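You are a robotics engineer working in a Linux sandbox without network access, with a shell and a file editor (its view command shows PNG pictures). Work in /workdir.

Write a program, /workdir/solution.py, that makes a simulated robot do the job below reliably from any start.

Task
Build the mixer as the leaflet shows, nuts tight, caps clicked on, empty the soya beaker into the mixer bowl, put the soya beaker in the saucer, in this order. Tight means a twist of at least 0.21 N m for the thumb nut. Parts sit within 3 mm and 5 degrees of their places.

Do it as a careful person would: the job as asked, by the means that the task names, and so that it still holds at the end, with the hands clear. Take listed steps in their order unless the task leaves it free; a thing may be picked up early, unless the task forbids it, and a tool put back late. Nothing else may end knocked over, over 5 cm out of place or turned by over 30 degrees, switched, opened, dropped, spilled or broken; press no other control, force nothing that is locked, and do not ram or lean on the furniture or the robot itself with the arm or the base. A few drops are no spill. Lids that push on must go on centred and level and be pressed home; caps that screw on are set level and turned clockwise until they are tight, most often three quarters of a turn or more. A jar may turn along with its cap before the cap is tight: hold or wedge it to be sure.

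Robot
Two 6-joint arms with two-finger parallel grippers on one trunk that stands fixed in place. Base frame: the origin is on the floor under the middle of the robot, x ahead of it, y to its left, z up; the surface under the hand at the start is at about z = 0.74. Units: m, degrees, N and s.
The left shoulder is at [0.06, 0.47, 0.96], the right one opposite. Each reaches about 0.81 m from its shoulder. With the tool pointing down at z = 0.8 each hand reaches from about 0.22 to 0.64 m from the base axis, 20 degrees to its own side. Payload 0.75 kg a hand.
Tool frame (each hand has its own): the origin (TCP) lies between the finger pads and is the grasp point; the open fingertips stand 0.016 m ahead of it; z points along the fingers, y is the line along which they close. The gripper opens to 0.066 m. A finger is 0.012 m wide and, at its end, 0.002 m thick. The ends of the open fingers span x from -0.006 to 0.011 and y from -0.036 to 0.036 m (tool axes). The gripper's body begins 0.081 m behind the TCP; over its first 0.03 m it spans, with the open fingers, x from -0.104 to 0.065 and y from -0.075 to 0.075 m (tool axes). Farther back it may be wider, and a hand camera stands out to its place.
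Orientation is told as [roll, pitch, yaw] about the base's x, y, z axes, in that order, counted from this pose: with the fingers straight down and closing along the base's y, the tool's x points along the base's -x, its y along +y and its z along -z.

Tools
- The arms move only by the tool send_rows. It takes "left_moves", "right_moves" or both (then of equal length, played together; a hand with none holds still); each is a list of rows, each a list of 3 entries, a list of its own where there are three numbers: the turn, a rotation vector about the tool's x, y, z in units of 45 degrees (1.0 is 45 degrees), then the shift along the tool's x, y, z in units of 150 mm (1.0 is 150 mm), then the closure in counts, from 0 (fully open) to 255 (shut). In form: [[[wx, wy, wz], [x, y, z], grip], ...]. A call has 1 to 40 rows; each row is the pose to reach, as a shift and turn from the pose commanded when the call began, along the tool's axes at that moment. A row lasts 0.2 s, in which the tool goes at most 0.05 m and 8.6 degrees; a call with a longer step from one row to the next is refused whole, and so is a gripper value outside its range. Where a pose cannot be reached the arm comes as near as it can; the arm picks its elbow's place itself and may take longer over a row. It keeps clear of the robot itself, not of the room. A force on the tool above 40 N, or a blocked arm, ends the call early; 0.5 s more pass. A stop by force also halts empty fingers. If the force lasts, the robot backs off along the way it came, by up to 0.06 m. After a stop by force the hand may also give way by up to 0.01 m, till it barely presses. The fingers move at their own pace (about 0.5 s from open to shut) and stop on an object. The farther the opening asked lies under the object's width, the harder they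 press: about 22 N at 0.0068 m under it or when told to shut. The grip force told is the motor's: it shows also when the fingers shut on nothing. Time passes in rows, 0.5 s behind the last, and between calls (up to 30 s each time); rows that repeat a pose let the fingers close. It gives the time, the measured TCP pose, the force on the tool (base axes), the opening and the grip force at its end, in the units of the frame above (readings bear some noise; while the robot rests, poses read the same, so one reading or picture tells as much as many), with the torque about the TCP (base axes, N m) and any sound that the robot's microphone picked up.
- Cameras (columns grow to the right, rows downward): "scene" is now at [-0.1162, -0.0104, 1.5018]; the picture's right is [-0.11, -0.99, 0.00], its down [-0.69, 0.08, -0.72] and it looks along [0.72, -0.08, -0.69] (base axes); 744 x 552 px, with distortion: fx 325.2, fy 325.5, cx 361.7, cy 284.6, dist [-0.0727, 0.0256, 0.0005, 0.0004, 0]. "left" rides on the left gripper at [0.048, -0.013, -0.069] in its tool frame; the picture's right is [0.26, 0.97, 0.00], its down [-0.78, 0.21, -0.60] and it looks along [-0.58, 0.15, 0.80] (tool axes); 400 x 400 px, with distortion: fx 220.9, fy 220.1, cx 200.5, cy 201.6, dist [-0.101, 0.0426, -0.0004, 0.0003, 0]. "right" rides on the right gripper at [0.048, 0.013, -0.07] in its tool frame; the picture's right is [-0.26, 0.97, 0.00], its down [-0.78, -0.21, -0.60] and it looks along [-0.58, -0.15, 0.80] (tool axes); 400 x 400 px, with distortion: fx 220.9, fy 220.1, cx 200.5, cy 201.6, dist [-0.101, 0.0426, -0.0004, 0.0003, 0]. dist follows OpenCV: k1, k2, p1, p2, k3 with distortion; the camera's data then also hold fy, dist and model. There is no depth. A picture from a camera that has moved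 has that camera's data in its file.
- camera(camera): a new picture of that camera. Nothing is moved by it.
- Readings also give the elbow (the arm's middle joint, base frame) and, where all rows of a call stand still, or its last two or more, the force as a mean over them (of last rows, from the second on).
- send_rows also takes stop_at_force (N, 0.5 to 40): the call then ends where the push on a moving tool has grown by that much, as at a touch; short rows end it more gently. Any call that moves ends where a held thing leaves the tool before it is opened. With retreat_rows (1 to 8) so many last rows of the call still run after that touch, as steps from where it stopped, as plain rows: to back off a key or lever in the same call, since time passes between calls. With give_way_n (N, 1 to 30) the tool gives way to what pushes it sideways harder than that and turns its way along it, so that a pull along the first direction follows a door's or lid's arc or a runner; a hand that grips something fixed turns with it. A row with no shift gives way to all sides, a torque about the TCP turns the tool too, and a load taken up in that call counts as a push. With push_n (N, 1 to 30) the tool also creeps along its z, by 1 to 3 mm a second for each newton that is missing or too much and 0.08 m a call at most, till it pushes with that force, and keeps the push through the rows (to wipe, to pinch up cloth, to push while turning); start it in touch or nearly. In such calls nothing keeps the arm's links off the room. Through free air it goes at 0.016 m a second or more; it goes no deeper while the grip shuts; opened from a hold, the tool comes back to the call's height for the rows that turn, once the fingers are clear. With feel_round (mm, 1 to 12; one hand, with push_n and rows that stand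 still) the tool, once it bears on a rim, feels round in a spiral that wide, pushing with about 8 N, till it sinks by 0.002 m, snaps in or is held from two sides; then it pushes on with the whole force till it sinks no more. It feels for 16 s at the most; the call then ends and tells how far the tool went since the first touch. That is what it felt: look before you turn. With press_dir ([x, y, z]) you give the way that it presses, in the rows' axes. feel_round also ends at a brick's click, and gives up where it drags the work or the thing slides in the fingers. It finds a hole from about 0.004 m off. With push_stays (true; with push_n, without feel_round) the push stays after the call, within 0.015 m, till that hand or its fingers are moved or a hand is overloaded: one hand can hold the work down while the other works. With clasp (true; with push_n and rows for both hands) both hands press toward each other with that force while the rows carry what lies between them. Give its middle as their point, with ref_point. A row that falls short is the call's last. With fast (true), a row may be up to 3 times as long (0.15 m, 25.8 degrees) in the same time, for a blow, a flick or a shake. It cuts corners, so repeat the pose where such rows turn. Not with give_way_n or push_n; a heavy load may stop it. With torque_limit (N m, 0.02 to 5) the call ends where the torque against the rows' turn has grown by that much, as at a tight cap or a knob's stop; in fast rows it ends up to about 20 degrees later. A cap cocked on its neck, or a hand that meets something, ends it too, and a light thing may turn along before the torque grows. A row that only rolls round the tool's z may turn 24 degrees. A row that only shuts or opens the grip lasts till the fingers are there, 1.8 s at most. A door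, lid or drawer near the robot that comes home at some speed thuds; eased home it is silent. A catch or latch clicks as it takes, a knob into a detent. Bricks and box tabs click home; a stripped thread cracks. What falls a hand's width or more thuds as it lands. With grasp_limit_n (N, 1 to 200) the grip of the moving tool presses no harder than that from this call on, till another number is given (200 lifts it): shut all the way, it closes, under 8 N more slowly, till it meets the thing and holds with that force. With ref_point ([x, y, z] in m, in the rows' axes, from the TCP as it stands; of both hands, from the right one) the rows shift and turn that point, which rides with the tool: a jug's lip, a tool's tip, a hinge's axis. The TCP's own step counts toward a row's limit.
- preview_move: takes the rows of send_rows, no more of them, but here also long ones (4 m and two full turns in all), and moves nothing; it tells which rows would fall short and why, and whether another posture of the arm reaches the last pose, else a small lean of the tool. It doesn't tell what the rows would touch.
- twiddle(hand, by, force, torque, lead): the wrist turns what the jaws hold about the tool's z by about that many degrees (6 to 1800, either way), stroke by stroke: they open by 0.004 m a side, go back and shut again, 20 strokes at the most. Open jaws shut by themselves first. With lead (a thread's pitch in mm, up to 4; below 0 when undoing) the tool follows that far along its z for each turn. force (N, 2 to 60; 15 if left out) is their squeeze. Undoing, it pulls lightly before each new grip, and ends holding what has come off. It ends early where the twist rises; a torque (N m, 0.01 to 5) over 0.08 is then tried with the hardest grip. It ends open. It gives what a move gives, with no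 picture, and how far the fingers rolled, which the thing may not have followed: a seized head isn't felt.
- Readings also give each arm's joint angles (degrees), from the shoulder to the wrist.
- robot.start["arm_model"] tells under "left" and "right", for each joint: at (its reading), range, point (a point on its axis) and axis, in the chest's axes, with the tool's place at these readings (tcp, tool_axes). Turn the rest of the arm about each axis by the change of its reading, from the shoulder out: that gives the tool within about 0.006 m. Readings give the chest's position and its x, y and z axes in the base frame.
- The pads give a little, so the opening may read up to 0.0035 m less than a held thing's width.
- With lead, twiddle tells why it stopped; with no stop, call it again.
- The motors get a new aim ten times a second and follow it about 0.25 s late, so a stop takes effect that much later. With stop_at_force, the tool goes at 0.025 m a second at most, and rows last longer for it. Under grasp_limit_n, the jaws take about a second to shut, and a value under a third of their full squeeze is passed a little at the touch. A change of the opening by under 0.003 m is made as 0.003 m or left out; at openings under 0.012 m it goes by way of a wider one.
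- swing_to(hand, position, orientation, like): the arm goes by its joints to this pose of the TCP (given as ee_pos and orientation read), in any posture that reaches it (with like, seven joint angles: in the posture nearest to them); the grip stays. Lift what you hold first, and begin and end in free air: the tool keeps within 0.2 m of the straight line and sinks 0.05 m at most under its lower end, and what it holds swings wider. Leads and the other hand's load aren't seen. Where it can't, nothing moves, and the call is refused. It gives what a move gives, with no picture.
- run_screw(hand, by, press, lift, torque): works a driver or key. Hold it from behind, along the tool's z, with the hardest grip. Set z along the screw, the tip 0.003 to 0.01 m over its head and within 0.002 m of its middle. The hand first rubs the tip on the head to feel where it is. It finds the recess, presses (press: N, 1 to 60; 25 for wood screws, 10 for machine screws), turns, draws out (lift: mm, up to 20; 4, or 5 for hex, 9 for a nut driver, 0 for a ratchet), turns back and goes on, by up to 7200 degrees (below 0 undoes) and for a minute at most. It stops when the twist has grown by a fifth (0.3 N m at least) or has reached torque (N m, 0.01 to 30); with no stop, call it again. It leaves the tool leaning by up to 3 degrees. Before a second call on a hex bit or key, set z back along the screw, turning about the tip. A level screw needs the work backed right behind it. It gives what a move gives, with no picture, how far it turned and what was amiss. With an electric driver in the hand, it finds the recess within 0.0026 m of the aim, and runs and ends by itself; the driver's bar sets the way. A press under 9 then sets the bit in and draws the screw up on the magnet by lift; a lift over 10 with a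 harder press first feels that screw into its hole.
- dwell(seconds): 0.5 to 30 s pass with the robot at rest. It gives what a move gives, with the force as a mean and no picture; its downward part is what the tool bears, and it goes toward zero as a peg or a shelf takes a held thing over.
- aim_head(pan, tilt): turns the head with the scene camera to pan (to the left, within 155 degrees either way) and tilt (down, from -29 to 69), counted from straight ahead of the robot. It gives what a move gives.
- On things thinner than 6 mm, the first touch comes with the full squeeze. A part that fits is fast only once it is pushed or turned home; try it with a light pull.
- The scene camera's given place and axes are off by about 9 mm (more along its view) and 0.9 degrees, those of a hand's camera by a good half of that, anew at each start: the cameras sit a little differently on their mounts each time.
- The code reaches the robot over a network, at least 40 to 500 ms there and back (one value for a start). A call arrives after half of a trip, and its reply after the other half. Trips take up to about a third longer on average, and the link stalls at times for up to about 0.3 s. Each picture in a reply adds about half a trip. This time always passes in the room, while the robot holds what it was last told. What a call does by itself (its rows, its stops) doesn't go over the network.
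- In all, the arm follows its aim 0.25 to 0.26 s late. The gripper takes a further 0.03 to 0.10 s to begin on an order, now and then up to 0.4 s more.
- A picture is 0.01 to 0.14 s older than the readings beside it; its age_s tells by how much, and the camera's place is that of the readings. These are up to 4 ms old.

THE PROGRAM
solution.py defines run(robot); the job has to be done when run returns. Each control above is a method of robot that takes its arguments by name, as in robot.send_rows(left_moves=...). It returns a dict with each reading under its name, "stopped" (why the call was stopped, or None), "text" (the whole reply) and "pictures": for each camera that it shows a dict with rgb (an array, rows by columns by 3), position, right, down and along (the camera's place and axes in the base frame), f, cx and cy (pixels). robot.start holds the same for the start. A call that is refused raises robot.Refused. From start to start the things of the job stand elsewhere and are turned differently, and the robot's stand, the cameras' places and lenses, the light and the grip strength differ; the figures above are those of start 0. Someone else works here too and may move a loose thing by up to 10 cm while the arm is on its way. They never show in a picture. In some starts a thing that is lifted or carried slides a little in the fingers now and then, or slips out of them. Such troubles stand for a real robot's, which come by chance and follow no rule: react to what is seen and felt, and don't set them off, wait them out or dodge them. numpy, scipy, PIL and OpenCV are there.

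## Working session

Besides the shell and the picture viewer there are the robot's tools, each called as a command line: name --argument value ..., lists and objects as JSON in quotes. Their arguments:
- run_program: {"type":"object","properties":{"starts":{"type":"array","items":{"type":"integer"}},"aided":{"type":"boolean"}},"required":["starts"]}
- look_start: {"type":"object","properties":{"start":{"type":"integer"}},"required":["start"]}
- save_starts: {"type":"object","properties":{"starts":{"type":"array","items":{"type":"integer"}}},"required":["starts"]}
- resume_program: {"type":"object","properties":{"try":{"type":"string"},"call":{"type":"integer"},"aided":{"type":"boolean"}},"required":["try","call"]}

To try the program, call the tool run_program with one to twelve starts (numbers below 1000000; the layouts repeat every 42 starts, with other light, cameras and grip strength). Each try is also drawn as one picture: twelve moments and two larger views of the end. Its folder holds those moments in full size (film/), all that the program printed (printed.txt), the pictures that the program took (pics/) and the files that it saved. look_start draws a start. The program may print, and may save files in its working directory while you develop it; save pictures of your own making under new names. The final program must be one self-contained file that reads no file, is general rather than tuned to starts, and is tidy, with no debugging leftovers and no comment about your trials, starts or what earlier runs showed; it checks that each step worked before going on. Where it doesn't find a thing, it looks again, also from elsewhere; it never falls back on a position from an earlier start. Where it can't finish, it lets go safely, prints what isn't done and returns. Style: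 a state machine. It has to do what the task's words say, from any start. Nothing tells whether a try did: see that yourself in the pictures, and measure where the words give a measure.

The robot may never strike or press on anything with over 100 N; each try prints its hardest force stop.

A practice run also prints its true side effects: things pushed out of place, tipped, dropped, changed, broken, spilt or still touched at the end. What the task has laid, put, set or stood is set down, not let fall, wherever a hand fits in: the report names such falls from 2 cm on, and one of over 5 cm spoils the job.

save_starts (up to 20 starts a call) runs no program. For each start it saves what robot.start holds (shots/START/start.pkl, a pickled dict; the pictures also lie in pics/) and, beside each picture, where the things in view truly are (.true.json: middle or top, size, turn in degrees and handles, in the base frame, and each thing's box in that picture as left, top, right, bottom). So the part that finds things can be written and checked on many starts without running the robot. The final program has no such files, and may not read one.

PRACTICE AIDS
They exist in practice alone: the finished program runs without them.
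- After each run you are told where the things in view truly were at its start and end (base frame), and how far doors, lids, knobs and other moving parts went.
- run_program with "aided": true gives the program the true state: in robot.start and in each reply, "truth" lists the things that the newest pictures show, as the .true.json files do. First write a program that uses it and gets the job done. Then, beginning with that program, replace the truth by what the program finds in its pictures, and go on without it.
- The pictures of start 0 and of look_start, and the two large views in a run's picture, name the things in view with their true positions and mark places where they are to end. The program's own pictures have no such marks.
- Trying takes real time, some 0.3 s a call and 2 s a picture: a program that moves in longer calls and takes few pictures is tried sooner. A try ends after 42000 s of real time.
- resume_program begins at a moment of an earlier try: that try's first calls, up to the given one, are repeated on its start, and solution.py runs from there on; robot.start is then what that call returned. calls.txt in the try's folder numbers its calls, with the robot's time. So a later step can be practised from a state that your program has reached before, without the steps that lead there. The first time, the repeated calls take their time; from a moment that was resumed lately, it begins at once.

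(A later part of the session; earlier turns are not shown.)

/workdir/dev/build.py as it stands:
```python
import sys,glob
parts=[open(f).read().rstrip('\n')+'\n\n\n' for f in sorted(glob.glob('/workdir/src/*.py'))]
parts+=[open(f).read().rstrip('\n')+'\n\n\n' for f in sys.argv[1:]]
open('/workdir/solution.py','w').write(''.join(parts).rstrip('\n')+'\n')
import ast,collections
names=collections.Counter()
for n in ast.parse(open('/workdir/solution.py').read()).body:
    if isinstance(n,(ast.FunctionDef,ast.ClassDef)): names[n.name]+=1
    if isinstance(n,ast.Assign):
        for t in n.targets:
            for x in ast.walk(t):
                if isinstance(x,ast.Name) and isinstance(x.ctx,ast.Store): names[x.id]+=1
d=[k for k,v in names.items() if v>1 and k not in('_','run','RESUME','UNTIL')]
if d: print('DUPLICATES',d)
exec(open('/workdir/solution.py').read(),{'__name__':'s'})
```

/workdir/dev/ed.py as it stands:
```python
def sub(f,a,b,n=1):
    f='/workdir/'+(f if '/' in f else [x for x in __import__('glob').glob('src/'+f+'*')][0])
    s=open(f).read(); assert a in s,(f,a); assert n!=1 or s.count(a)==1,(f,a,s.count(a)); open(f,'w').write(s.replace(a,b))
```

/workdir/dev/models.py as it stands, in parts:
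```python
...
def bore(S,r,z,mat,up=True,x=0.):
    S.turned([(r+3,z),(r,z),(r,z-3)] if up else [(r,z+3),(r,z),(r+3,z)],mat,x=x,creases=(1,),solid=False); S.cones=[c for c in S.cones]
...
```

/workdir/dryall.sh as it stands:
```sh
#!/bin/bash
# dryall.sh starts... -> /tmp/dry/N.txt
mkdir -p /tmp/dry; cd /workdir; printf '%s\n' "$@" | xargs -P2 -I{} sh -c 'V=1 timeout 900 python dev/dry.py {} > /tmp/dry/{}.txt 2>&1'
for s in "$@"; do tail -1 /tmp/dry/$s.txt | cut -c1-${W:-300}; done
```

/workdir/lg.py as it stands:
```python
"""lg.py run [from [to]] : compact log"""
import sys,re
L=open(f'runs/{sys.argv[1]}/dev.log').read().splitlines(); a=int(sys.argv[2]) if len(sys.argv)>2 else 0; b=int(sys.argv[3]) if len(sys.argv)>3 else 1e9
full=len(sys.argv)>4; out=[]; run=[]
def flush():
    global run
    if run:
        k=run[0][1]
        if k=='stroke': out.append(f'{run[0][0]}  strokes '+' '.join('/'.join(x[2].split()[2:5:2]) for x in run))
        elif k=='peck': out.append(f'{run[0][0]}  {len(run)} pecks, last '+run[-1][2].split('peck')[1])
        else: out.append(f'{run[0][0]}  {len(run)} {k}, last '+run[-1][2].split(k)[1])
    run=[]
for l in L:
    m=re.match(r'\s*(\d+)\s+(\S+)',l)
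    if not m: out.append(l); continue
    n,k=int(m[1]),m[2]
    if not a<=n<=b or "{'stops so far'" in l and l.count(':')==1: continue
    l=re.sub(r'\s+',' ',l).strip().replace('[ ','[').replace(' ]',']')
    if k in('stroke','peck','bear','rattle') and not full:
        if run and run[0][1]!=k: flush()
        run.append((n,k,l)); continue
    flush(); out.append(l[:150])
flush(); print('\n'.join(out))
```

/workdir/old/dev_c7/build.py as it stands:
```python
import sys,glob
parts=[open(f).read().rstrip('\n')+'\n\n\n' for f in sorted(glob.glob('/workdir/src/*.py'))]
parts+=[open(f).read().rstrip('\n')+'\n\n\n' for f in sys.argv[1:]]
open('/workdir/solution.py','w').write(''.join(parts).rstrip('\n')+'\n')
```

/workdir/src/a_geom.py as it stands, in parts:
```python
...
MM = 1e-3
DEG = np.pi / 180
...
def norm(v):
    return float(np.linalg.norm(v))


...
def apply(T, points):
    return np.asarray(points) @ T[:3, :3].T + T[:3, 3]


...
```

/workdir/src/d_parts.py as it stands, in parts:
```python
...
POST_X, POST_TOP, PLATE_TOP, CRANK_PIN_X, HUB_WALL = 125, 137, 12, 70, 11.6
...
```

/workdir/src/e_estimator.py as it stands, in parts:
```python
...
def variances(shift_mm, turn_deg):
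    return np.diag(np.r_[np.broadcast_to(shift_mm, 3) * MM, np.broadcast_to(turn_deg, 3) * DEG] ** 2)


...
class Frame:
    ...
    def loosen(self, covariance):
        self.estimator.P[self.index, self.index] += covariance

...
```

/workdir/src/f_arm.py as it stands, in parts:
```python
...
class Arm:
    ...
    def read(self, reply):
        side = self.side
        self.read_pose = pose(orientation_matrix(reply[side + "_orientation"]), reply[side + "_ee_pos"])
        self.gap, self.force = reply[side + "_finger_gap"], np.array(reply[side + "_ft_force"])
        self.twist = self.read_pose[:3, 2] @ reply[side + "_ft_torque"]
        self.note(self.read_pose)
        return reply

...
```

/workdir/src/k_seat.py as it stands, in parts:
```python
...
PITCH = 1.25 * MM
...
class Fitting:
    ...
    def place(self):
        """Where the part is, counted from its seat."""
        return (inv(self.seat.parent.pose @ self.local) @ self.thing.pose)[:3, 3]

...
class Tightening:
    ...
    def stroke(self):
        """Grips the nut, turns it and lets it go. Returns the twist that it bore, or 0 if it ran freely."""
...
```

```bash
cd /workdir && cat src/k_seat.py
```

```text
# ---------------------------------------------------------------------------
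# Fitting a held part onto a pin or into a hole, tightening nuts, pressing caps home
# ---------------------------------------------------------------------------

# Where a part belongs: its pose on a parent, the height over that pose at which it first has to
# find its way in, the height from which it comes down, and how high it may stay when let go.
Seat = namedtuple("Seat", "parent local entry rise proud")

SEARCH = [np.zeros(3)] * 2 + [rot_z(a * DEG)[:, 0] * r * MM for r, turns in
                              ((1.4, (0, 180, 60, 240, 120, 300)), (0, (0,)), (2.5, range(30, 1100, 135)),
                               (3.4, range(0, 1080, 108)))
                              for a in turns]
BRIDGE_TURNS = np.radians([0, 0.55, -0.55, 1.1, -1.1])
CRANK_DROOP = pose(rot_y(7.5 * DEG), UP * 1.6 * MM)  # its end sinks to the bridge till the shaft cap is on
PITCH = 1.25 * MM
LEAST_TWIST = 0.21 + 0.08  # what makes a nut tight, and what the wrist's friction adds to the reading
AMPLE_TWIST = 0.38  # beyond this the pads walk off the nut


class Fitting:
    """Brings the part in a hand down to its seat."""

    def __init__(self, hand, seat, plan):
        self.hand, self.seat, self.thing = hand, seat, hand.held
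        turn = heading((inv(seat.parent.pose) @ plan.target)[:, 0])
        self.local = seat.local @ pose(rot_z(turn - wrap(turn, 90 * DEG)))
        self.tool_axes = (plan.target @ plan.grasp.held)[:3, :3]
        self.offset, self.swing, self.rattles = np.zeros(3), 0.0, 0

    @property
    def foot(self):
        return self.thing.local[:3, 3]

    @property
    def place(self):
        """Where the part is, counted from its seat."""
        return (inv(self.seat.parent.pose @ self.local) @ self.thing.pose)[:3, 3]

    @property
    def height(self):
        return self.place[2]

    @property
    def engaged(self):
        """Whether the part is already on its pin or in its hole."""
        if self.thing.name == "bridge":
            return norm(self.place[:2]) < 10 * MM and abs(self.height) < 0.3 * self.seat.entry
        return norm(self.place[:2]) < 4 * MM and self.height < self.seat.entry - 3 * MM

    def height_at(self, q):
        """The part's height at other readings of the arm."""
        return self.height + (apply(self.hand.tool_at(q), self.foot) - apply(self.hand.pose, self.foot))[2]

    def goal(self, height):
        """The tool's pose that holds the part in line with its seat, at a height over it."""
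        seated = self.seat.parent.pose @ self.local
        R = rot_z(self.swing) @ seated[:3, :3] if self.thing.kind.period else self.tool_axes @ self.thing.local[:3, :3]
        return pose(rot_between(R[:, 2], seated[:3, 2]) @ R, apply(seated, UP * height) + self.offset) @ inv(self.thing.local)

    def look(self):
        return self.hand.look(self.seat.parent, self.thing, others=6 if self.thing.name == "bridge" else 4)

    def lift_off(self):
        """Takes a part that is caught beside its seat straight up, levelling it on the way."""
        T = self.thing.pose
        level = pose(rot_between(T[:3, 2], UP) @ T[:3, :3], T[:3, 3] - UP * self.height)
        for height in (self.height + 8 * MM, self.seat.rise + 0.01):
            self.hand.move(raised(level, height) @ inv(self.thing.local), 0.008, contact=True)
            self.hand.check()
        self.look()

    def approach(self):
        """Comes in by way of places from which the camera sees past the part to its seat."""
        hand, seat = self.hand, self.seat
        if norm(self.place[:2]) < 0.025 and self.height < seat.rise:
            self.lift_off()
        above = self.goal(seat.rise + 0.02)
        ways = [seat.parent.pose[:3, 1] * side for side in (1.2, -1.2)] if self.thing.name == "bridge" else [
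            unit(above[:3, 0] * [-1, -1, 0])]
        for way in ways:
            aside = nudged(above, np.r_[way * 0.025, 0, 0, 0])
            if hand.solve(aside) is not None and hand.clearance(hand.world.obstacles(), aside) > 8 * MM and hand.route(aside):
                hand.travel(aside)
                self.look()
        hand.travel(self.goal(seat.rise + 0.02))
        self.look()
        hand.move(self.goal(seat.rise + 0.006))
        hand.check()
        self.look()
        if seat.rise > seat.entry + MM:
            hand.settle(self.goal(seat.rise + HOVER), self.foot, across=1.2 * MM, tries=3)
            hand.move(self.goal(seat.entry + HOVER), 0.008, contact=True)
            hand.check()
            self.look()

    def find_way_in(self):
        """Pecks on and then around where the entry is seen, until the part sinks in. The shaft cap's way in
        is too short to tell by eye, so it first feels for the pin's top."""
        feeler = [self.tool_axes[:, 1] * [1, 1, 0] * 4.5 * MM] * (self.thing.name == "shaft cap")
        search, middle, touches, swings = iter(feeler + SEARCH), np.zeros(3), [], iter(BRIDGE_TURNS)
        for count in range(len(SEARCH)):
            self.offset = middle + next(search)
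            rim = np.median([self.height_at(q) for q in touches] or [self.seat.entry])
            self.peck(rim)
            if self.height > max(rim - (4.2 if touches else 7.5) * MM, 1.8 * MM):
                touches += [self.hand.q] * (self.thing.name != "bowl")  # the bowl gives too much in the fingers
                self.hand.dip(self.foot, -HOVER)
                if count % 2 == 0:
                    self.look()
                continue
            self.offset = middle + 0.8 * (self.offset - middle)
            if self.thing.name != "bridge" or self.on_both_posts():
                return True
            search, middle = iter(SEARCH), self.back_out(next(swings, 0))
        return False

    def peck(self, rim):
        """Hovers over the rim and dips. Where the part gives way, the hand follows up."""
        hand, turn = self.hand, 0.2 * DEG if self.thing.name == "bridge" else DEG
        hand.settle(self.goal(max(rim, self.seat.entry)), self.foot, across=0.7 * MM, turn=turn, tries=4, hover=HOVER)
        hand.dip(self.foot, self.height - rim + 7 * MM)
        hand.check()
        if max(rim - 8 * MM, 1.8 * MM) < self.height < rim - 1.2 * MM:
            hand.dip(self.foot, min(self.height - rim + 16 * MM, 10 * MM))
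            hand.check()

    def on_both_posts(self):
        """Whether the bridge goes on down. With one end up on its post, it stops half way."""
        self.sink()
        if self.height < 0.43 * self.seat.entry:
            self.work_down()
        return self.engaged

    def back_out(self, swing):
        """Lifts the bridge off the one post that it has found. Returns the offset at which it finds that post
        again when it is swung by an angle."""
        self.thing.loosen(variances(0, [0, 3, 1]))
        self.look()
        seated = self.seat.parent.pose @ self.local
        end = min(np.outer([1, -1], [POST_X * MM, 0, 0]), key=lambda end: apply(self.thing.pose, end)[2])
        found = apply(self.thing.pose, end) - seated[:3, 3]
        self.hand.move(self.goal(self.seat.entry + HOVER + 2 * MM), 0.004, contact=True)
        self.hand.check()
        self.thing.loosen(variances(0, [0, 1.5, 1]))
        self.look()
        self.swing = swing
        return (found - rot_z(swing) @ seated[:3, :3] @ end) * [1, 1, 0]

    def sink(self):
        """Goes on down till the part is home or something stops it."""
        hand, proud = self.hand, self.seat.proud
        while self.height > proud + 6 * MM:
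            aim = max(self.height - 20 * MM, proud)
            hand.move(self.goal(aim), 0.008, contact=True)
            hand.check()
            if self.height > aim + 4 * MM:
                break
        for push in (5 * MM, 10 * MM):
            hand.dip(self.foot, np.clip(self.height - proud + 2 * MM, 0, 5 * MM) + push)
            hand.check()
            if self.height < proud:
                break
        hand.relax()

    def rattle(self, reach, turn, bearing=6 * MM):
        """Bears lightly on the part and sways it to and fro through the middle of its play."""
        hand, path = self.hand, []
        goal = self.goal(self.height - bearing)
        foot = apply(goal, self.foot)
        for k in range(25):
            sway = rot_z(k * 10 * DEG + self.rattles)[:, 0] * reach * np.sin(k * np.pi / 3)
            R = rot_z(turn * np.sin(k * np.pi / 4))
            path.append(hand.readings_for(pose(R, foot - R @ foot + sway) @ goal))
        self.rattles += 1
        hand.follow(path, contact=True)
        hand.check()

    def straighten(self):
        """Looks how the part has given way in the fingers, eases off and sets it in line again."""
        self.thing.loosen(9 * self.thing.slack())
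        self.look()
        self.hand.move(self.goal(self.height + 2 * MM), 0.004, contact=True)
        self.hand.check()

    def work_down(self):
        """Works the part down past every ledge on its way. True if it gets home."""
        for count in range(6):
            self.sink()
            if self.height < self.seat.proud + 0.5 * MM:
                return True
            if count % 2:
                self.straighten()
            self.rattle(6 * MM, 2.5 * DEG * bool(self.thing.kind.period))
        return False

    def turn_along(self, stand):
        """Turns the part, and the shaft with it, till it lies along the stand."""
        self.look()
        turn = wrap(heading(stand.pose[:, 0]) - heading(self.thing.pose[:, 0]), np.pi)
        if abs(turn) > 1.5 * DEG:
            self.seat.parent.local = self.seat.parent.local @ pose(rot_z(turn))
            self.seat.parent.loosen(variances(0, [0, 0, 3]))
            self.hand.move(self.hand.pose @ self.thing.local @ pose(rot_z(turn)) @ inv(self.thing.local), contact=True)

    def let_go(self):
        """Leaves the part on its parent, draws back and looks at it."""
        hand, thing, seat = self.hand, self.thing, self.seat
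        height = max(self.height, 0)
        hand.let_go()
        R = self.local[:3, :3] if thing.kind.period else np.eye(3)
        local, doubt = pose(R, seat.local[:3, 3] + UP * height / 2), 0.4
        if thing.name == "crank":
            local, doubt = local @ CRANK_DROOP, 2
        thing.reset(seat.parent, local, variances([0.6, 0.6, 1 + height / MM], [doubt, doubt, 2]))
        hand.withdraw()
        return hand.look(seat.parent, thing)


class Tightening:
    """Runs a nut down its thread, stroke by stroke, and pulls it tight."""

    AXIS_POINT = np.array([0, 0, 12 * MM])
    FIRST_ROLL, STROKE = -150 * DEG, 295 * DEG
    OPENING = 0.042

    def __init__(self, hand, nut, seat):
        self.hand, self.nut, self.seat = hand, nut, seat

    @property
    def height(self):
        return np.clip((self.nut.local - self.seat.local)[2, 3], 0, 7 * MM)

    @property
    def gripped(self):
        return 0.023 < self.hand.gap < 0.03

    def goal(self, above=0.0):
        """The tool's pose over the nut at the beginning of a stroke."""
        T = raised(pose(TOOL_DOWN, apply(self.seat.parent.pose, self.seat.local[:3, 3])), self.height + 19 * MM + above)
        for _ in range(2):
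            T = T @ pose(rot_z(self.FIRST_ROLL - self.hand.readings_for(T)[5]))
        return T

    def roll(self, by, step, pitch=0.0, **options):
        hand = self.hand
        start, count = hand.command.copy(), int(abs(by) / step) + 1
        screwing = np.eye(6)[5] - np.eye(6)[1] * pitch / (2 * np.pi) / hand.levers(self.AXIS_POINT)[2, 1]
        hand.send([start + screwing * by * (k + 1) / count for k in range(count)], **options)

    def pull_tight(self):
        """Turns on by little steps. Returns the highest twist that is read while the fingers are on the nut."""
        hand, twist = self.hand, 0.0
        end = min(hand.q[5] + 45 * DEG, hand.HIGHEST[5])
        while hand.command[5] < end and twist < AMPLE_TWIST and self.gripped:
            hand.ramp(hand.command + np.eye(6)[5] * 2.2 * DEG, 1, 1)
            twist = max(twist, -hand.twist * self.gripped)
            if hand.stopped:
                break
        return twist

    def stroke(self):
        """Grips the nut, turns it and lets it go. Returns the twist that it bore, or 0 if it ran freely."""
        hand, nut = self.hand, self.nut
        hand.settle(self.goal(), self.AXIS_POINT, across=1.2 * MM, along=1.2 * MM)
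        hand.check()
        hand.set_grip(0, 2)
        if not self.gripped:
            hand.set_grip(self.OPENING, 2)
            raise Setback("the fingers did not close on the nut")
        if self.height > 6 * MM:
            hand.dip(self.AXIS_POINT, 4 * MM)
        start = hand.q[5]
        self.roll(self.STROKE, 12 * DEG, PITCH, torque_limit=0.15)
        height = max(0.0, self.height - (hand.q[5] - start) / (2 * np.pi) * PITCH)
        twist = self.pull_tight() if hand.stopped else 0.0
        hand.relax()
        hand.set_grip(self.OPENING, 2)
        nut.local = raised(nut.local, height - (nut.local - self.seat.local)[2, 3])
        nut.loosen(variances([0, 0, 1.0], 0))
        return twist

    def run(self):
        """True if the nut bears the twist in two grips in a row, and is then seen down on the bridge."""
        hand, stand, wanted, proofs = self.hand, self.seat.parent, AMPLE_TWIST, 0
        hand.set_grip(self.OPENING)
        hand.travel(self.goal(0.03))
        hand.look(stand, self.nut, others=1)
        hand.settle(self.goal(0.03), self.AXIS_POINT, across=1.5 * MM, along=5 * MM, tries=2)
        hand.move(self.goal(), 0.01)
        for _ in range(16):
            twist = self.stroke()
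            wanted = max(wanted - 0.025 * bool(twist), LEAST_TWIST)
            proofs = proofs + 1 if twist > wanted else 0
            if proofs == 2:
                break
            self.roll(self.FIRST_ROLL - hand.q[5], 22 * DEG)
            hand.check()
            hand.look(stand, self.nut, others=1)
        hand.withdraw()
        hand.look(stand, self.nut)
        return proofs == 2 and self.height < 1.5 * MM


def press(hand, cap):
    """Presses on a cap with the fingertips, harder and harder till it clicks. True if it shows afterwards."""
    obstacles, options = hand.world.obstacles(cap), []

    def on_top(R, above):
        return pose(R, apply(cap.pose, UP * cap.shape.corners[:, 2].max()) + UP * above - R @ TIP)

    for yaw, lean in itertools.product(range(0, 360, 20), (0, -8, 8, -15, 15)):
        T = on_top(rot_z(yaw * DEG) @ rot_y(lean * DEG) @ TOOL_DOWN, 0)
        if hand.clearance(obstacles, raised(T, -8 * MM), 5 * MM) > 3 * MM:
            options.append((hand.strain(T) + hand.strain(raised(T, 0.03)) + hand.view_cost(T) + (lean / 10) ** 2, T))
    R = min(options, key=first, default=(0, hand.home))[1][:3, :3]
    hand.set_grip(0.03)
    hand.travel(on_top(R, 0.028))
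    hand.move(on_top(R, 0.01))
    if not hand.look(cap.parent, cap) and not hand.look(cap):
        raise Setback("the %s does not show on its pin" % cap.name)
    hand.set_grip(5 * MM, 2)
    hand.settle(on_top(R, 0), TIP, across=0.8 * MM, hover=HOVER)
    hand.dip(TIP, 2 * HOVER)
    touch = apply(hand.pose, TIP)
    for force in range(4, 35, 3):
        hand.bear(hand.q, -UP * force, TIP)
        if hand.clicked and force > 8 or hand.stopped or norm((apply(hand.pose, TIP) - touch)[:2]) > 6 * MM:
            break
    hand.relax(4)
    hand.lift(0.02)
    hand.set_grip(0.03)
    cap.loosen(variances([0, 0, 4], 0))
    hand.look(cap.parent, cap)
    return hand.seen[cap]
```

```bash
cd /workdir && cat t61.py | head -30; cat tr.py; S=3 python tr.py 083_start182 340 410 "bridge:stand" | cut -c1-220
```

```text
exec(open('/workdir/dev/lib.py').read())
L=pickle.load(open(f'runs/{sys.argv[1]}/looks.pkl','rb')); a,b=int(sys.argv[2]),int(sys.argv[3]); n=sys.argv[4]
for l in L:
    if a<=l['n']<=b:
        e=[e for e in l['est'] if e[0]==n]; t=[t for t in l['truth'] or [] if NAMES.get(t['name'])==n]
        if t: print(l['n'],'gap %.0f'%(l['gap']*1e3),*[(np.round(apply(x[1],KINDS[n].shape.centre)*1e3).tolist(),'tilt %.0f'%(np.arccos(min(1,x[1][2,2]))/DEG),'*'*x[2]) for x in e],'T',*[(x['centre'],x['tilt']) for x in t])
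"""tr.py run n0 n1 thing[:parent] ... : estimate relative to a reference thing, and the truth"""
exec(open('/workdir/dev/lib.py').read())
L=pickle.load(open(f'runs/{sys.argv[1]}/looks.pkl','rb')); a,b=int(sys.argv[2]),int(sys.argv[3]); step=int(os.environ.get('S',1))
f=lambda v:'[%s]'%' '.join('%.1f'%x for x in v)
def tru(l,n,near):
    c=[t for t in l['truth'] or [] if NAMES.get(t['name'])==n and 'centre' in t]
    return min(c,key=lambda t:norm(np.array(t['centre'])-near)) if c else None
for l in [l for l in L if a<=l['n']<=b][::step]:
    out='%d'%l['n']
    for arg in sys.argv[4:]:
        n,ref=(arg.replace('_',' ').split(':')+['stand'])[:2]; R=[e for e in l['est'] if e[0]==ref][0][1]; rm=apply(R,KINDS[ref].shape.centre); tr=tru(l,ref,rm)
        es=[e for e in l['est'] if e[0]==n]
        if not es: continue
        e=min(es,key=lambda e:norm(e[1][:3,3]-rm)-e[2]); P=apply(e[1],KINDS[n].shape.corners); m=apply(e[1],KINDS[n].shape.centre); t=tru(l,n,m)
        out+=' | %s%s %s tilt%s yaw%.0f'%(n,'*'*e[2],f((m-rm)*1e3),f(e[1][:2,2]/DEG),heading(e[1][:,0])/DEG)
        if t and tr: out+=' T%s t%d y%d'%(f((np.array(t['centre'])-tr['centre'])*1e3),t['tilt'],t['yaw'])
    print(out,''.join(n[0].upper() if ok else n[0] for n,ok in l['seen'] if ok is not None))
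340 | bridge* [1.8 -0.1 96.5] tilt[-0.2 -0.3] yaw129 T[2.0 -1.0 100.0] t2 y-52 PBBSB
357 | bridge* [2.6 -1.7 74.9] tilt[1.1 0.1] yaw129 T[3.0 -2.0 78.0] t3 y-52 PBBSB
386 | bridge [7.5 5.5 47.9] tilt[5.7 2.7] yaw125 T[7.0 5.0 51.0] t9 y-56 PBSSB
402 | bridge [6.9 4.2 44.5] tilt[0.2 0.3] yaw125 T[7.0 4.0 46.0] t0 y-56 PBSB
```

```bash
cd /workdir && for f in runs/07[5-9]_start*/dev.log runs/08[0-3]_start*/dev.log; do grep -B1 "check_seat (fit the bridge)" $f | grep "let go" | sed "s|^|$(basename $(dirname $f)) |"; done | cut -c1-150
```

```text
077_start64   489    let go at [-0.5  3.1  0.2] seen True [-0.3  0.9  0.6]
079_start136   457    let go at [-1.2  1.3  0.9] seen True [-0.1  0.9  0.5]
079_start42   686    let go at [-0.   1.4  0.4] seen True [-0.7  0.4  0. ]
079_start43   529    let go at [ 0.5 -0.5  0.9] seen True [-0.2  0.7  0.3]
079_start44   477    let go at [-1.5 -0.6 -1.9] seen True [-0.1  0.3 -0. ]
079_start49   511    let go at [ 0.4 -0.9  0.6] seen True [0.1 0.9 0.5]
079_start69   495    let go at [-0.8 -0.9 -0. ] seen True [-0.1 -0.3  0. ]
081_start171   426    let go at [2.7 0.2 0.1] seen True [ 0.8 -0.1  0.5]
081_start174   338    let go at [ 0.9 -1.1 -0.7] seen True [ 0.3 -1.1  0.1]
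081_start176   381    let go at [0.2 0.2 0.6] seen True [0.  0.1 0.3]
081_start177   441    let go at [ 1.5  1.4 -0.1] seen True [-0.7  0.4 -0.2]
081_start179   430    let go at [1.3 0.2 0.3] seen True [ 0.5  0.6 -0.1]
081_start180   303    let go at [-0.2 -0.3 -0.2] seen True [0.3 1.5 0.3]
083_start174   319    let go at [-0.2  0.1 -0.4] seen True [ 1.4 -0.9  0.4]
083_start181   294    let go at [ 1.3  2.1 -1.7] seen True [-1.1  1.   0.1]
083_start182   382    let go at [ 2.1 -7.4 -0. ] seen False [0. 0. 0.]
083_start182   402    let go at [-0.4 -7.3 -0.7] seen True [-1.1 -8.   0.1]
083_start182   425    let go at [-0.9 -7.6 -0.4] seen True [-1.1 -8.2  0.2]
083_start182   448    let go at [-0.5 -7.4 -0.3] seen True [-1.4 -8.7  0.2]
083_start182   470    let go at [-1.2 -9.8 -0.4] seen False [0. 0. 0.]
083_start182   491    let go at [-0.9 -8.7 -6. ] seen True [-1.  -4.7  2.3]
083_start182   536    let go at [-0.2 -0.7 -0.1] seen True [-0.1 -0.8  0.4]
083_start183   654    let go at [-1.5 -2.7 -0. ] seen True [ 0.7  1.6 -0.3]
083_start185   316    let go at [ 0.2 -0.6  0.2] seen True [ 0.6 -0.5  0.3]
083_start186   379    let go at [-0.3 -0.  -0.2] seen True [ 0.4  0.4 -0.2]
```

```bash
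cd /workdir && python lg.py 083_start182 340 386 full | cut -c1-200 | head -70; python lg.py 083_start182 508 600 | cut -c1-200 | head -40
```

```text
340 look stand:None 0.00
344 look stand:None 0.00
348 peck off [0. 0.] rim 28.0 yaw -0.0 at [-0.3 -0.4 25.6]
350 look stand:None 0.00
352 peck off [0. 0.] rim 26.2 yaw -0.0 at [-0.1 0.1 25.9]
355 peck off [1.4 0.] rim 26.0 yaw 0.0 at [-0.8 0.1 26.3]
357 look stand:None 0.00
361 peck off [-1.4 0.] rim 26.5 yaw -0.1 at [0.7 3.2 26.]
366 peck off [0.7 1.2] rim 26.3 yaw 0.4 at [1. 0. 17.]
375 rattle 10.0 [2. -7.2 6.7]
382 look bridge:False 0.19
382 let go at [2.1 -7.4 -0.] seen False [0. 0. 0.]
382 == check_seat (fit the bridge) t 753
385 look bridge:False 0.33
386 SETBACK the bridge is not home check_seat
386 == recover (fit the bridge) t 759
508 == fit (fit the bridge) t 963
511 look stand:None 0.00
515 look stand:None 0.00
517 look stand:None 0.00
519 look stand:None 0.00
522 look stand:None 0.00
526  1 pecks, last  off [0. 0.] rim 28.0 yaw 0.5 at [-0.9 1.3 12.3]
536 let go at [-0.2 -0.7 -0.1] seen True [-0.1 -0.8 0.4]
536 == check_seat (fit the bridge) t 1006
540 == fetch (fit the bush) t 1014
544 make_out bush True 0.99 axis [-0. 0. 10.]
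544 pick bush right cost 0.2 lean 0 w 30 [546.4 -594.8 749.9] -> [413.1 -105.2 849.]
555 gap 29.2 in hand [1.7 0.3 -0.1] turn [-0.5 2.1 0.]
555 == fit (fit the bush) t 1045
564  1 pecks, last  off [0. 0.] rim 42.0 yaw 0.0 at [-1.2 -0.1 33.8]
571 let go at [-2.1 -0. 0.5] seen True [0.1 -0.1 0.4]
571 == check_seat (fit the bush) t 1074
575 == fetch (fit the nut) t 1080
579 make_out nut True 0.99 axis [-0. -0. 10.]
579 pick nut right cost 0.1 lean 0 w 28 [493.3 -453.5 746.8] -> [335.7 -8. 859.1]
589 gap 25.2 in hand [0.3 0.1 -1.1] turn [0.1 0.2 0.]
589 == fit (fit the nut) t 1110
591 look sleeve:False 0.86
599  1 pecks, last  off [0. 0.] rim 18.0 yaw 0.0 at [-0.6 0.8 6.7]
```

```bash
cd /workdir && python - <<'E'
exec(open('dev/ed.py').read())
sub('k_seat','''        if self.thing.name == "bridge":
            return norm(self.place[:2]) < 10 * MM and abs(self.height) < 0.3 * self.seat.entry''','''        if self.thing.name == "bridge":
            return norm(self.place[:2]) < 4.5 * MM and abs(self.height) < 0.3 * self.seat.entry''')
sub('k_seat','''        end = min(np.outer([1, -1], [POST_X * MM, 0, 0]), key=lambda end: apply(self.thing.pose, end)[2])
''','''        ends = np.outer([1, -1], [POST_X * MM, 0, 0])
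        end = ends[norm(apply(self.thing.pose, ends) - apply(seated, ends), axis=1).argmin()]
''')
E
grep -n "^norm\|def norm\|import" src/a_geom.py; python lg.py 083_start182 600 900 | cut -c1-200 | head -70; python lg.py 083_start183 470 660 full | cut -c1-200 | head -90
```

```text
1:import contextlib
2:import functools
3:import itertools
4:from collections import Counter, namedtuple
6:import cv2
7:import numpy as np
8:from scipy.spatial import ConvexHull
9:from scipy.spatial.distance import cdist
10:from scipy.spatial.transform import Rotation
28:def norm(v):
604 let go at [-0.7 0.9 6.7] seen True [0.5 0.6 6.5]
604 == check_seat (fit the nut) t 1136
608 == tighten_nut (fit the nut) t 1143
619  strokes 294/-0.09 294/-0.07 294/-0.05 294/-0.08 294/-0.02 294/-0.11 295/-0.06 128/0.17
706 final twist 0.38 gap 24.8 turned 24
717  strokes 17/0.20
724 final twist 0.23 gap 22.7 turned 14
733  strokes 2/0.14
745 final twist 0.41 gap 24.1 turned 23
756  strokes 3/0.12
760 final twist 0.09 gap 23.0 turned 7
770  strokes 3/0.25
776 final twist 0.24 gap 23.0 turned 11
784  strokes 2/0.15
794 final twist 0.38 gap 23.4 turned 19
803  strokes 2/0.11
809 final twist 0.29 gap 23.0 turned 11
817  strokes 2/0.14
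828 final twist 0.30 gap 23.0 turned 23
839  strokes 3/0.18
846 final twist 0.20 gap 23.0 turned 13
852 SETBACK the nut did not get tight tighten_nut
852 == recover (fit the nut) t 1533
855 == fetch (fit the nut) t 1537
863 == fit (fit the nut) t 1555
868 let go at [0.8 0.4 -0.6] seen True [0.4 0.5 -0.5]
868 == check_seat (fit the nut) t 1562
872 == tighten_nut (fit the nut) t 1568
879  strokes 2/0.09
889 final twist 0.26 gap 23.0 turned 20
898  strokes 2/0.10
474 peck off [-1.4 0.] rim 28.1 yaw 0.1 at [0.6 1. 27.9]
478 peck off [0.7 1.2] rim 28.0 yaw 0.2 at [1. -1.8 27.5]
485 peck off [-0.7 -1.2] rim 27.8 yaw -0.2 at [-0.2 -0.4 27.7]
488 peck off [-0.7 1.2] rim 27.8 yaw -0.0 at [1.2 -0.7 27.7]
495 peck off [0.7 -1.2] rim 28.0 yaw 0.0 at [-0.6 -0.8 28.]
499 peck off [0. 0.] rim 28.0 yaw -0.0 at [-0.2 1.6 27.9]
506 peck off [2.2 1.2] rim 28.1 yaw -0.3 at [-0.6 -1.5 27.9]
512 peck off [-2.4 0.6] rim 28.1 yaw 0.0 at [1.6 -1.2 27.6]
517 peck off [1.3 -2.2] rim 28.4 yaw -0.1 at [-2.7 1.6 28.2]
520 peck off [0.6 2.4] rim 28.3 yaw -0.1 at [0.6 -2.2 27.9]
525 peck off [-2.2 -1.2] rim 28.2 yaw 0.1 at [0.4 3.8 27.9]
528 peck off [2.4 -0.6] rim 28.2 yaw -0.1 at [-2.1 -0.4 27.8]
534 peck off [-1.3 2.2] rim 28.3 yaw -0.7 at [3.2 1.7 19.6]
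541 back out from [3.5 -5.5 15.2] to [1.5 -2.7 35.5] middle [-0.2 -0.1 0.]
546 peck off [-0.2 -0.1] rim 28.5 yaw 0.0 at [0. -2. 27.7]
554 peck off [-0.2 -0.1] rim 28.4 yaw -0.1 at [2.3 0.6 19.]
561 back out from [2.5 -4.1 18.8] to [-1.4 -1.1 33.6] middle [1.3 0.9 0.]
566 peck off [1.3 0.9] rim 28.3 yaw 0.4 at [-0.9 -1.4 28.1]
572 peck off [1.3 0.9] rim 28.3 yaw 0.4 at [-0.2 -1.6 27.6]
576 peck off [2.7 0.9] rim 28.3 yaw 0.4 at [-1.1 -2.7 27.7]
580 peck off [-0.1 0.9] rim 28.6 yaw 0.8 at [0.6 0.6 27.8]
583 peck off [2. 2.1] rim 28.5 yaw 0.5 at [1. -2.6 27.8]
588 peck off [0.6 -0.3] rim 28.8 yaw 0.6 at [-0.3 0.4 27.7]
592 peck off [0.6 2.1] rim 28.7 yaw 0.8 at [0.9 -1.6 27.7]
596 peck off [2. -0.3] rim 28.5 yaw 0.6 at [-1.4 -0.6 27.9]
599 peck off [1.3 0.9] rim 28.5 yaw 0.8 at [-0.5 -1.2 27.4]
601 SETBACK the bridge does not find its way in fit
601 == recover (fit the bridge) t 1212
614 == fetch (fit the bridge) t 1237
614 pick bridge right cost 0.0 lean 0 w 42 [525.3 -394.6 745.] -> [398.4 -87.8 850.4]
627 gap 41.3 in hand [-0.6 0.2 0.3] turn [1. -0.5 0.2]
627 == fit (fit the bridge) t 1259
629 look stand:None 0.00
633 look stand:None 0.00
635 look stand:None 0.00
637 look stand:None 0.00
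643 peck off [0. 0.] rim 28.0 yaw 0.3 at [-1.7 -2.4 14.5]
654 let go at [-1.5 -2.7 -0.] seen True [0.7 1.6 -0.3]
654 == check_seat (fit the bridge) t 1304
658 == fetch (fit the bush) t 1311
```

```bash
cd /workdir && sed -n 25,32p src/a_geom.py; python lg.py 083_start182 700 1100 full | cut -c1-200 | grep -v "look\|peck" | head -70; grep -n '"nut"' -A6 src/d_parts.py | head -30; grep -h "final twist" runs/08[13]_start*/dev.log | awk '{print $4,$6,$8}' | tr '\n' ';'
```

```text
    return v / np.maximum(np.linalg.norm(v, axis=-1, keepdims=True), 1e-12)


def norm(v):
    return float(np.linalg.norm(v))


def first(entry):
706 final twist 0.38 gap 24.8 turned 24
717 stroke 17 twist 0.20 gap 24.5 stopped in row 4 (right hand):
724 final twist 0.23 gap 22.7 turned 14
733 stroke 2 twist 0.14 gap 25.9 stopped in row 3 (right hand):
745 final twist 0.41 gap 24.1 turned 23
756 stroke 3 twist 0.12 gap 25.2 stopped in row 3 (right hand):
760 final twist 0.09 gap 23.0 turned 7
770 stroke 3 twist 0.25 gap 25.9 stopped in row 3 (right hand):
776 final twist 0.24 gap 23.0 turned 11
784 stroke 2 twist 0.15 gap 25.9 stopped in row 3 (right hand):
794 final twist 0.38 gap 23.4 turned 19
803 stroke 2 twist 0.11 gap 25.6 stopped in row 3 (right hand):
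809 final twist 0.29 gap 23.0 turned 11
817 stroke 2 twist 0.14 gap 25.9 stopped in row 3 (right hand):
828 final twist 0.30 gap 23.0 turned 23
839 stroke 3 twist 0.18 gap 25.9 stopped in row 3 (right hand):
846 final twist 0.20 gap 23.0 turned 13
852 SETBACK the nut did not get tight tighten_nut
852 == recover (fit the nut) t 1533
855 == fetch (fit the nut) t 1537
863 == fit (fit the nut) t 1555
868 let go at [0.8 0.4 -0.6] seen True [0.4 0.5 -0.5]
868 == check_seat (fit the nut) t 1562
872 == tighten_nut (fit the nut) t 1568
879 stroke 2 twist 0.09 gap 25.9 stopped in row 2 (right hand):
889 final twist 0.26 gap 23.0 turned 20
898 stroke 2 twist 0.10 gap 25.6 stopped in row 3 (right hand):
904 final twist 0.28 gap 23.0 turned 11
913 stroke 2 twist 0.18 gap 25.9 stopped in row 2 (right hand):
927 final twist 0.35 gap 23.0 turned 28
936 stroke 2 twist 0.13 gap 26.3 stopped in row 3 (right hand):
954 final twist 0.31 gap 22.3 turned 39
958 == fetch (fit the nut) t 1667
963 make_out nut True 0.96 axis [0. 0. 10.]
963 pick nut right cost 0.1 lean 0 w 28 [529.2 -521.5 747.1] -> [492.9 -201.9 859.]
976 gap 27.0 in hand [-1.3 0. 0.3] turn [0.4 0.2 0.]
976 == fit (fit the nut) t 1709
993 let go at [-1.4 0.1 8.] seen True [0.3 0.7 7.4]
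993 == check_seat (fit the nut) t 1737
997 == tighten_nut (fit the nut) t 1744
1009 stroke 294 twist -0.05 gap 26.6
1020 stroke 294 twist -0.09 gap 25.2
1030 stroke 295 twist -0.07 gap 27.0
1042 stroke 295 twist -0.01 gap 25.2
1052 stroke 294 twist -0.03 gap 27.0
1059 stroke 294 twist -0.04 gap 25.2
1066 stroke 294 twist -0.07 gap 27.0
1072 stroke 133 twist 0.26 gap 25.2 stopped in row 24 (right hand)
1077 final twist 0.39 gap 25.2 turned 8
1087 stroke 5 twist 0.25 gap 25.6 stopped in row 3 (right hand):
174:    "nut": Kind(nut_shape(), "brass", 0, low_pinches(0, 9, 27.5) + end_pinches(14, 10) +
175-                pinches((0, 0, 5.5), 27.5, 12, rough=True), True),
176-    "crank cap": Kind(cap_shape(10.6, 38, "red"), "red", 0, pinches((0, 0, 24), 21.2, 10) + end_pinches(38, 11), True),
177-    "shaft cap": Kind(cap_shape(9, 16, "black"), "black", 0, pinches((0, 0, 9), 18, 11) + end_pinches(16, 11) +
178-                      pinches((0, 0, 7), 18, 12, rough=True), True),
179-    "paddle": Kind(paddle_shape(), "white", 90, pinches((0, 0, 96), 12, 2)),
180-    "crank": Kind(crank_shape(), "steel", 360,
0.38 26.5 6;0.41 25.2 8;0.40 25.2 44;0.49 25.8 2;0.38 24.8 31;0.42 24.8 4;0.40 24.8 30;0.44 24.8 3;0.42 25.2 4;0.40 25.9 2;0.44 25.2 13;0.44 25.2 1;0.41 24.5 31;0.39 23.8 19;0.40 25.2 6;0.36 22.7 35;0.43 25.0 37;0.39 25.0 2;0.41 25.2 26;0.42 25.0 1;0.47 25.1 32;0.45 26.2 -0;0.38 25.1 30;0.40 25.1 30;0.40 24.8 30;0.46 25.2 6;0.42 24.8 4;0.39 24.8 28;0.40 25.1 13;0.38 25.1 2;0.43 25.1 33;0.41 25.0 28;0.38 24.8 24;0.23 22.7 14;0.41 24.1 23;0.09 23.0 7;0.24 23.0 11;0.38 23.4 19;0.29 23.0 11;0.30 23.0 23;0.20 23.0 13;0.26 23.0 20;0.28 23.0 11;0.35 23.0 28;0.31 22.3 39;0.39 25.2 8;0.53 23.4 42;0.39 24.4 31;0.42 25.4 2;0.36 21.5 33;0.00 0.0 2;0.38 25.1 4;0.39 25.1 8;0.42 25.2 9;0.20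 22.9 15;0.33 22.9 27;0.22 22.9 10;0.29 22.9 14;0.36 22.1 10;0.37 24.4 25;0.33 20.0 21;0.41 25.2 35;0.44 25.2 3;0.39 25.2 6;0.39 25.2 1;
```

```bash
cd /workdir && python - <<'E'
exec(open('dev/ed.py').read())
sub('k_seat','''        ends = np.outer([1, -1], [POST_X * MM, 0, 0])
        end = ends[norm(apply(self.thing.pose, ends) - apply(seated, ends), axis=1).argmin()]
''','''        ends = np.outer([1, -1], [POST_X * MM, 0, 0])
        end = min(ends, key=lambda end: norm(apply(self.thing.pose, end) - apply(seated, end)))
''')
sub('k_seat','''        """Grips the nut, turns it and lets it go. Returns the twist that it bore, or 0 if it ran freely."""''',
'''        """Grips the nut, turns it and lets it go. Returns how far it ran freely, and the twist that it then bore."""''')
sub('k_seat','''        height = max(0.0, self.height - (hand.q[5] - start) / (2 * np.pi) * PITCH)
''','''        ran = hand.q[5] - start
        height = max(0.0, self.height - ran / (2 * np.pi) * PITCH)
''')
sub('k_seat','''        nut.loosen(variances([0, 0, 1.0], 0))
        return twist
''','''        nut.loosen(variances([0, 0, 1.0], 0))
        return ran, twist
''')
sub('k_seat','''"""True if the nut bears the twist in two grips in a row, and is then seen down on the bridge."""''',
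'''"""True if the nut bears the twist in two grips without running on, and is then seen down on the bridge."""''')
sub('k_seat','''            twist = self.stroke()
''','''            ran, twist = self.stroke()
''')
sub('k_seat','''            proofs = proofs + 1 if twist > wanted else 0
''','''            proofs = (proofs if ran < 30 * DEG else 0) + int(twist > wanted)
''')
E
python lg.py 083_start183 930 1000 | cut -c1-200 | head -40;  python lg.py 083_start183 130 200 | cut -c1-200 | head -40; python lg.py 083_start185 690 760 | cut -c1-200 | head -30
```

```text
936  strokes 173/0.05
951 final twist 0.36 gap 21.5 turned 33
952 !! row 1 (right hand): the held thing left the tool; the commanded pose is now the
961  strokes 50/-0.16
962 !! row 2 (right hand): the held thing left the tool; the commanded pose is now the
962 final twist 0.00 gap 0.0 turned 2
970  strokes 17/0.27
973 final twist 0.38 gap 25.1 turned 4
981  strokes 18/0.29
986 final twist 0.39 gap 25.1 turned 8
990 == fetch (fit the crank) t 1963
990 pick crank right cost 0.9 lean 30 w 24 [657.5 -298.9 757.3] -> [397.9 -86.6 869.5]
130 == walk_stand (fit the bowl) t 297 [527. -70.6 73.9]
135 make_out nut True 0.96 axis [0. -0. 10.]
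140 make_out shaft cap True 0.94 axis [-0. 0. 10.]
140 pick nut right cost 0.4 lean 0 w 28 [314.6 -173.5 747.2] -> [548. -324. 740.]
143 look nut:False 0.01
144 look nut:False 0.00
144 SETBACK the nut is not where it was seen walk_stand/stage_some/stage_any/stage/pick_up/take_hold/reach_for/confirm
144 == recover (fit the bowl) t 345
147 == seek (fit the bowl) t 350
154 find nut True 0.91 [273.2 -132.3 747.]
154 == walk_stand (fit the bowl) t 364 [524.7 -70. 74.]
158 make_out nut True 0.95 axis [0. -0. 10.]
158 pick nut right cost 0.4 lean 0 w 28 [272.8 -132.5 747.2] -> [548. -324. 740.]
168 gap 26.7 in hand [0.1 0. 0.2] turn [0.1 0.8 -0.]
176 == walk_stand (fit the bowl) t 413 [521.4 -72.7 73.7]
185  5 bear, last  [-6.7 0.3 0.] at [513.9 77.2 814.5] read [24.5 0.4 0.2] gap 7.6
190 !! row 4 (left hand): the held thing left the tool; the commanded pose is now the
190  1 bear, last  [-8.2 -0. 0.] at [464.8 52.4 803.4] read [1.6 -0.7 -0.2] gap 0.0
193 pull left 1.0 32 [521.4 -72.7 73.7] want [452.5 -72.3 105.7] guess [476.7 -68.8 95.8]
194 look stand:False 0.29
197 == walk_stand (fit the bowl) t 458 [502.2 -57. 85.4]
696 final twist 0.37 gap 24.4 turned 25
704  strokes 24/0.16
714 final twist 0.33 gap 20.0 turned 21
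715 !! row 1 (right hand): the held thing left the tool; the commanded pose is now the
718 == fetch (fit the crank) t 1672
718 pick crank right cost 0.2 lean 0 w 24 [464.1 -491.3 757.5] -> [413.1 -115.3 869.3]
732 gap 23.4 in hand [-0.1 0.4 0.3] turn [-0.8 -1.7 -0.9]
732 == fit (fit the crank) t 1704
742  1 pecks, last  off [0. 0.] rim 22.0 yaw -0.2 at [-0.3 0.7 13.9]
749 let go at [-0.1 -0.6 0.5] seen True [0.4 -0.1 2.]
749 == check_seat (fit the crank) t 1739
753 == fetch (fit the crank cap) t 1747
757 make_out crank cap True 0.97 axis [1.1 -9.9 0.]
757 pick crank cap right cost 1.7 lean 0 w 21 [549.6 -531.5 750.7] -> [464. -329. 750.6]
```

```bash
cd /workdir && grep -n "stroke\|pull_tight" dev/*.py | cut -c1-220; python dev/build.py dev/aid.py && F=0 ./dryall.sh 20 22
```

```text
dev/aid.py:103:    if 'torque_limit' in o: log('    stroke %.0f twist %.2f gap %.1f'%((h.q[5]-q)/DEG,h.twist,h.gap*1e3),h.stopped and h.stopped[:30] or '')
dev/aid.py:105:@wrapped(Tightening,'pull_tight')
20 FAIL7 t61 mem 165 rows 5154 [ 456 -133  131] pulls 7 moves 3  tighten_nut: the nut did not get tight
22 FAIL13 t14 mem 149 rows 489 [ 535  -78 -107] pulls 0 moves 0  walk_stand/stage_any: the crank cap can't be moved
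```

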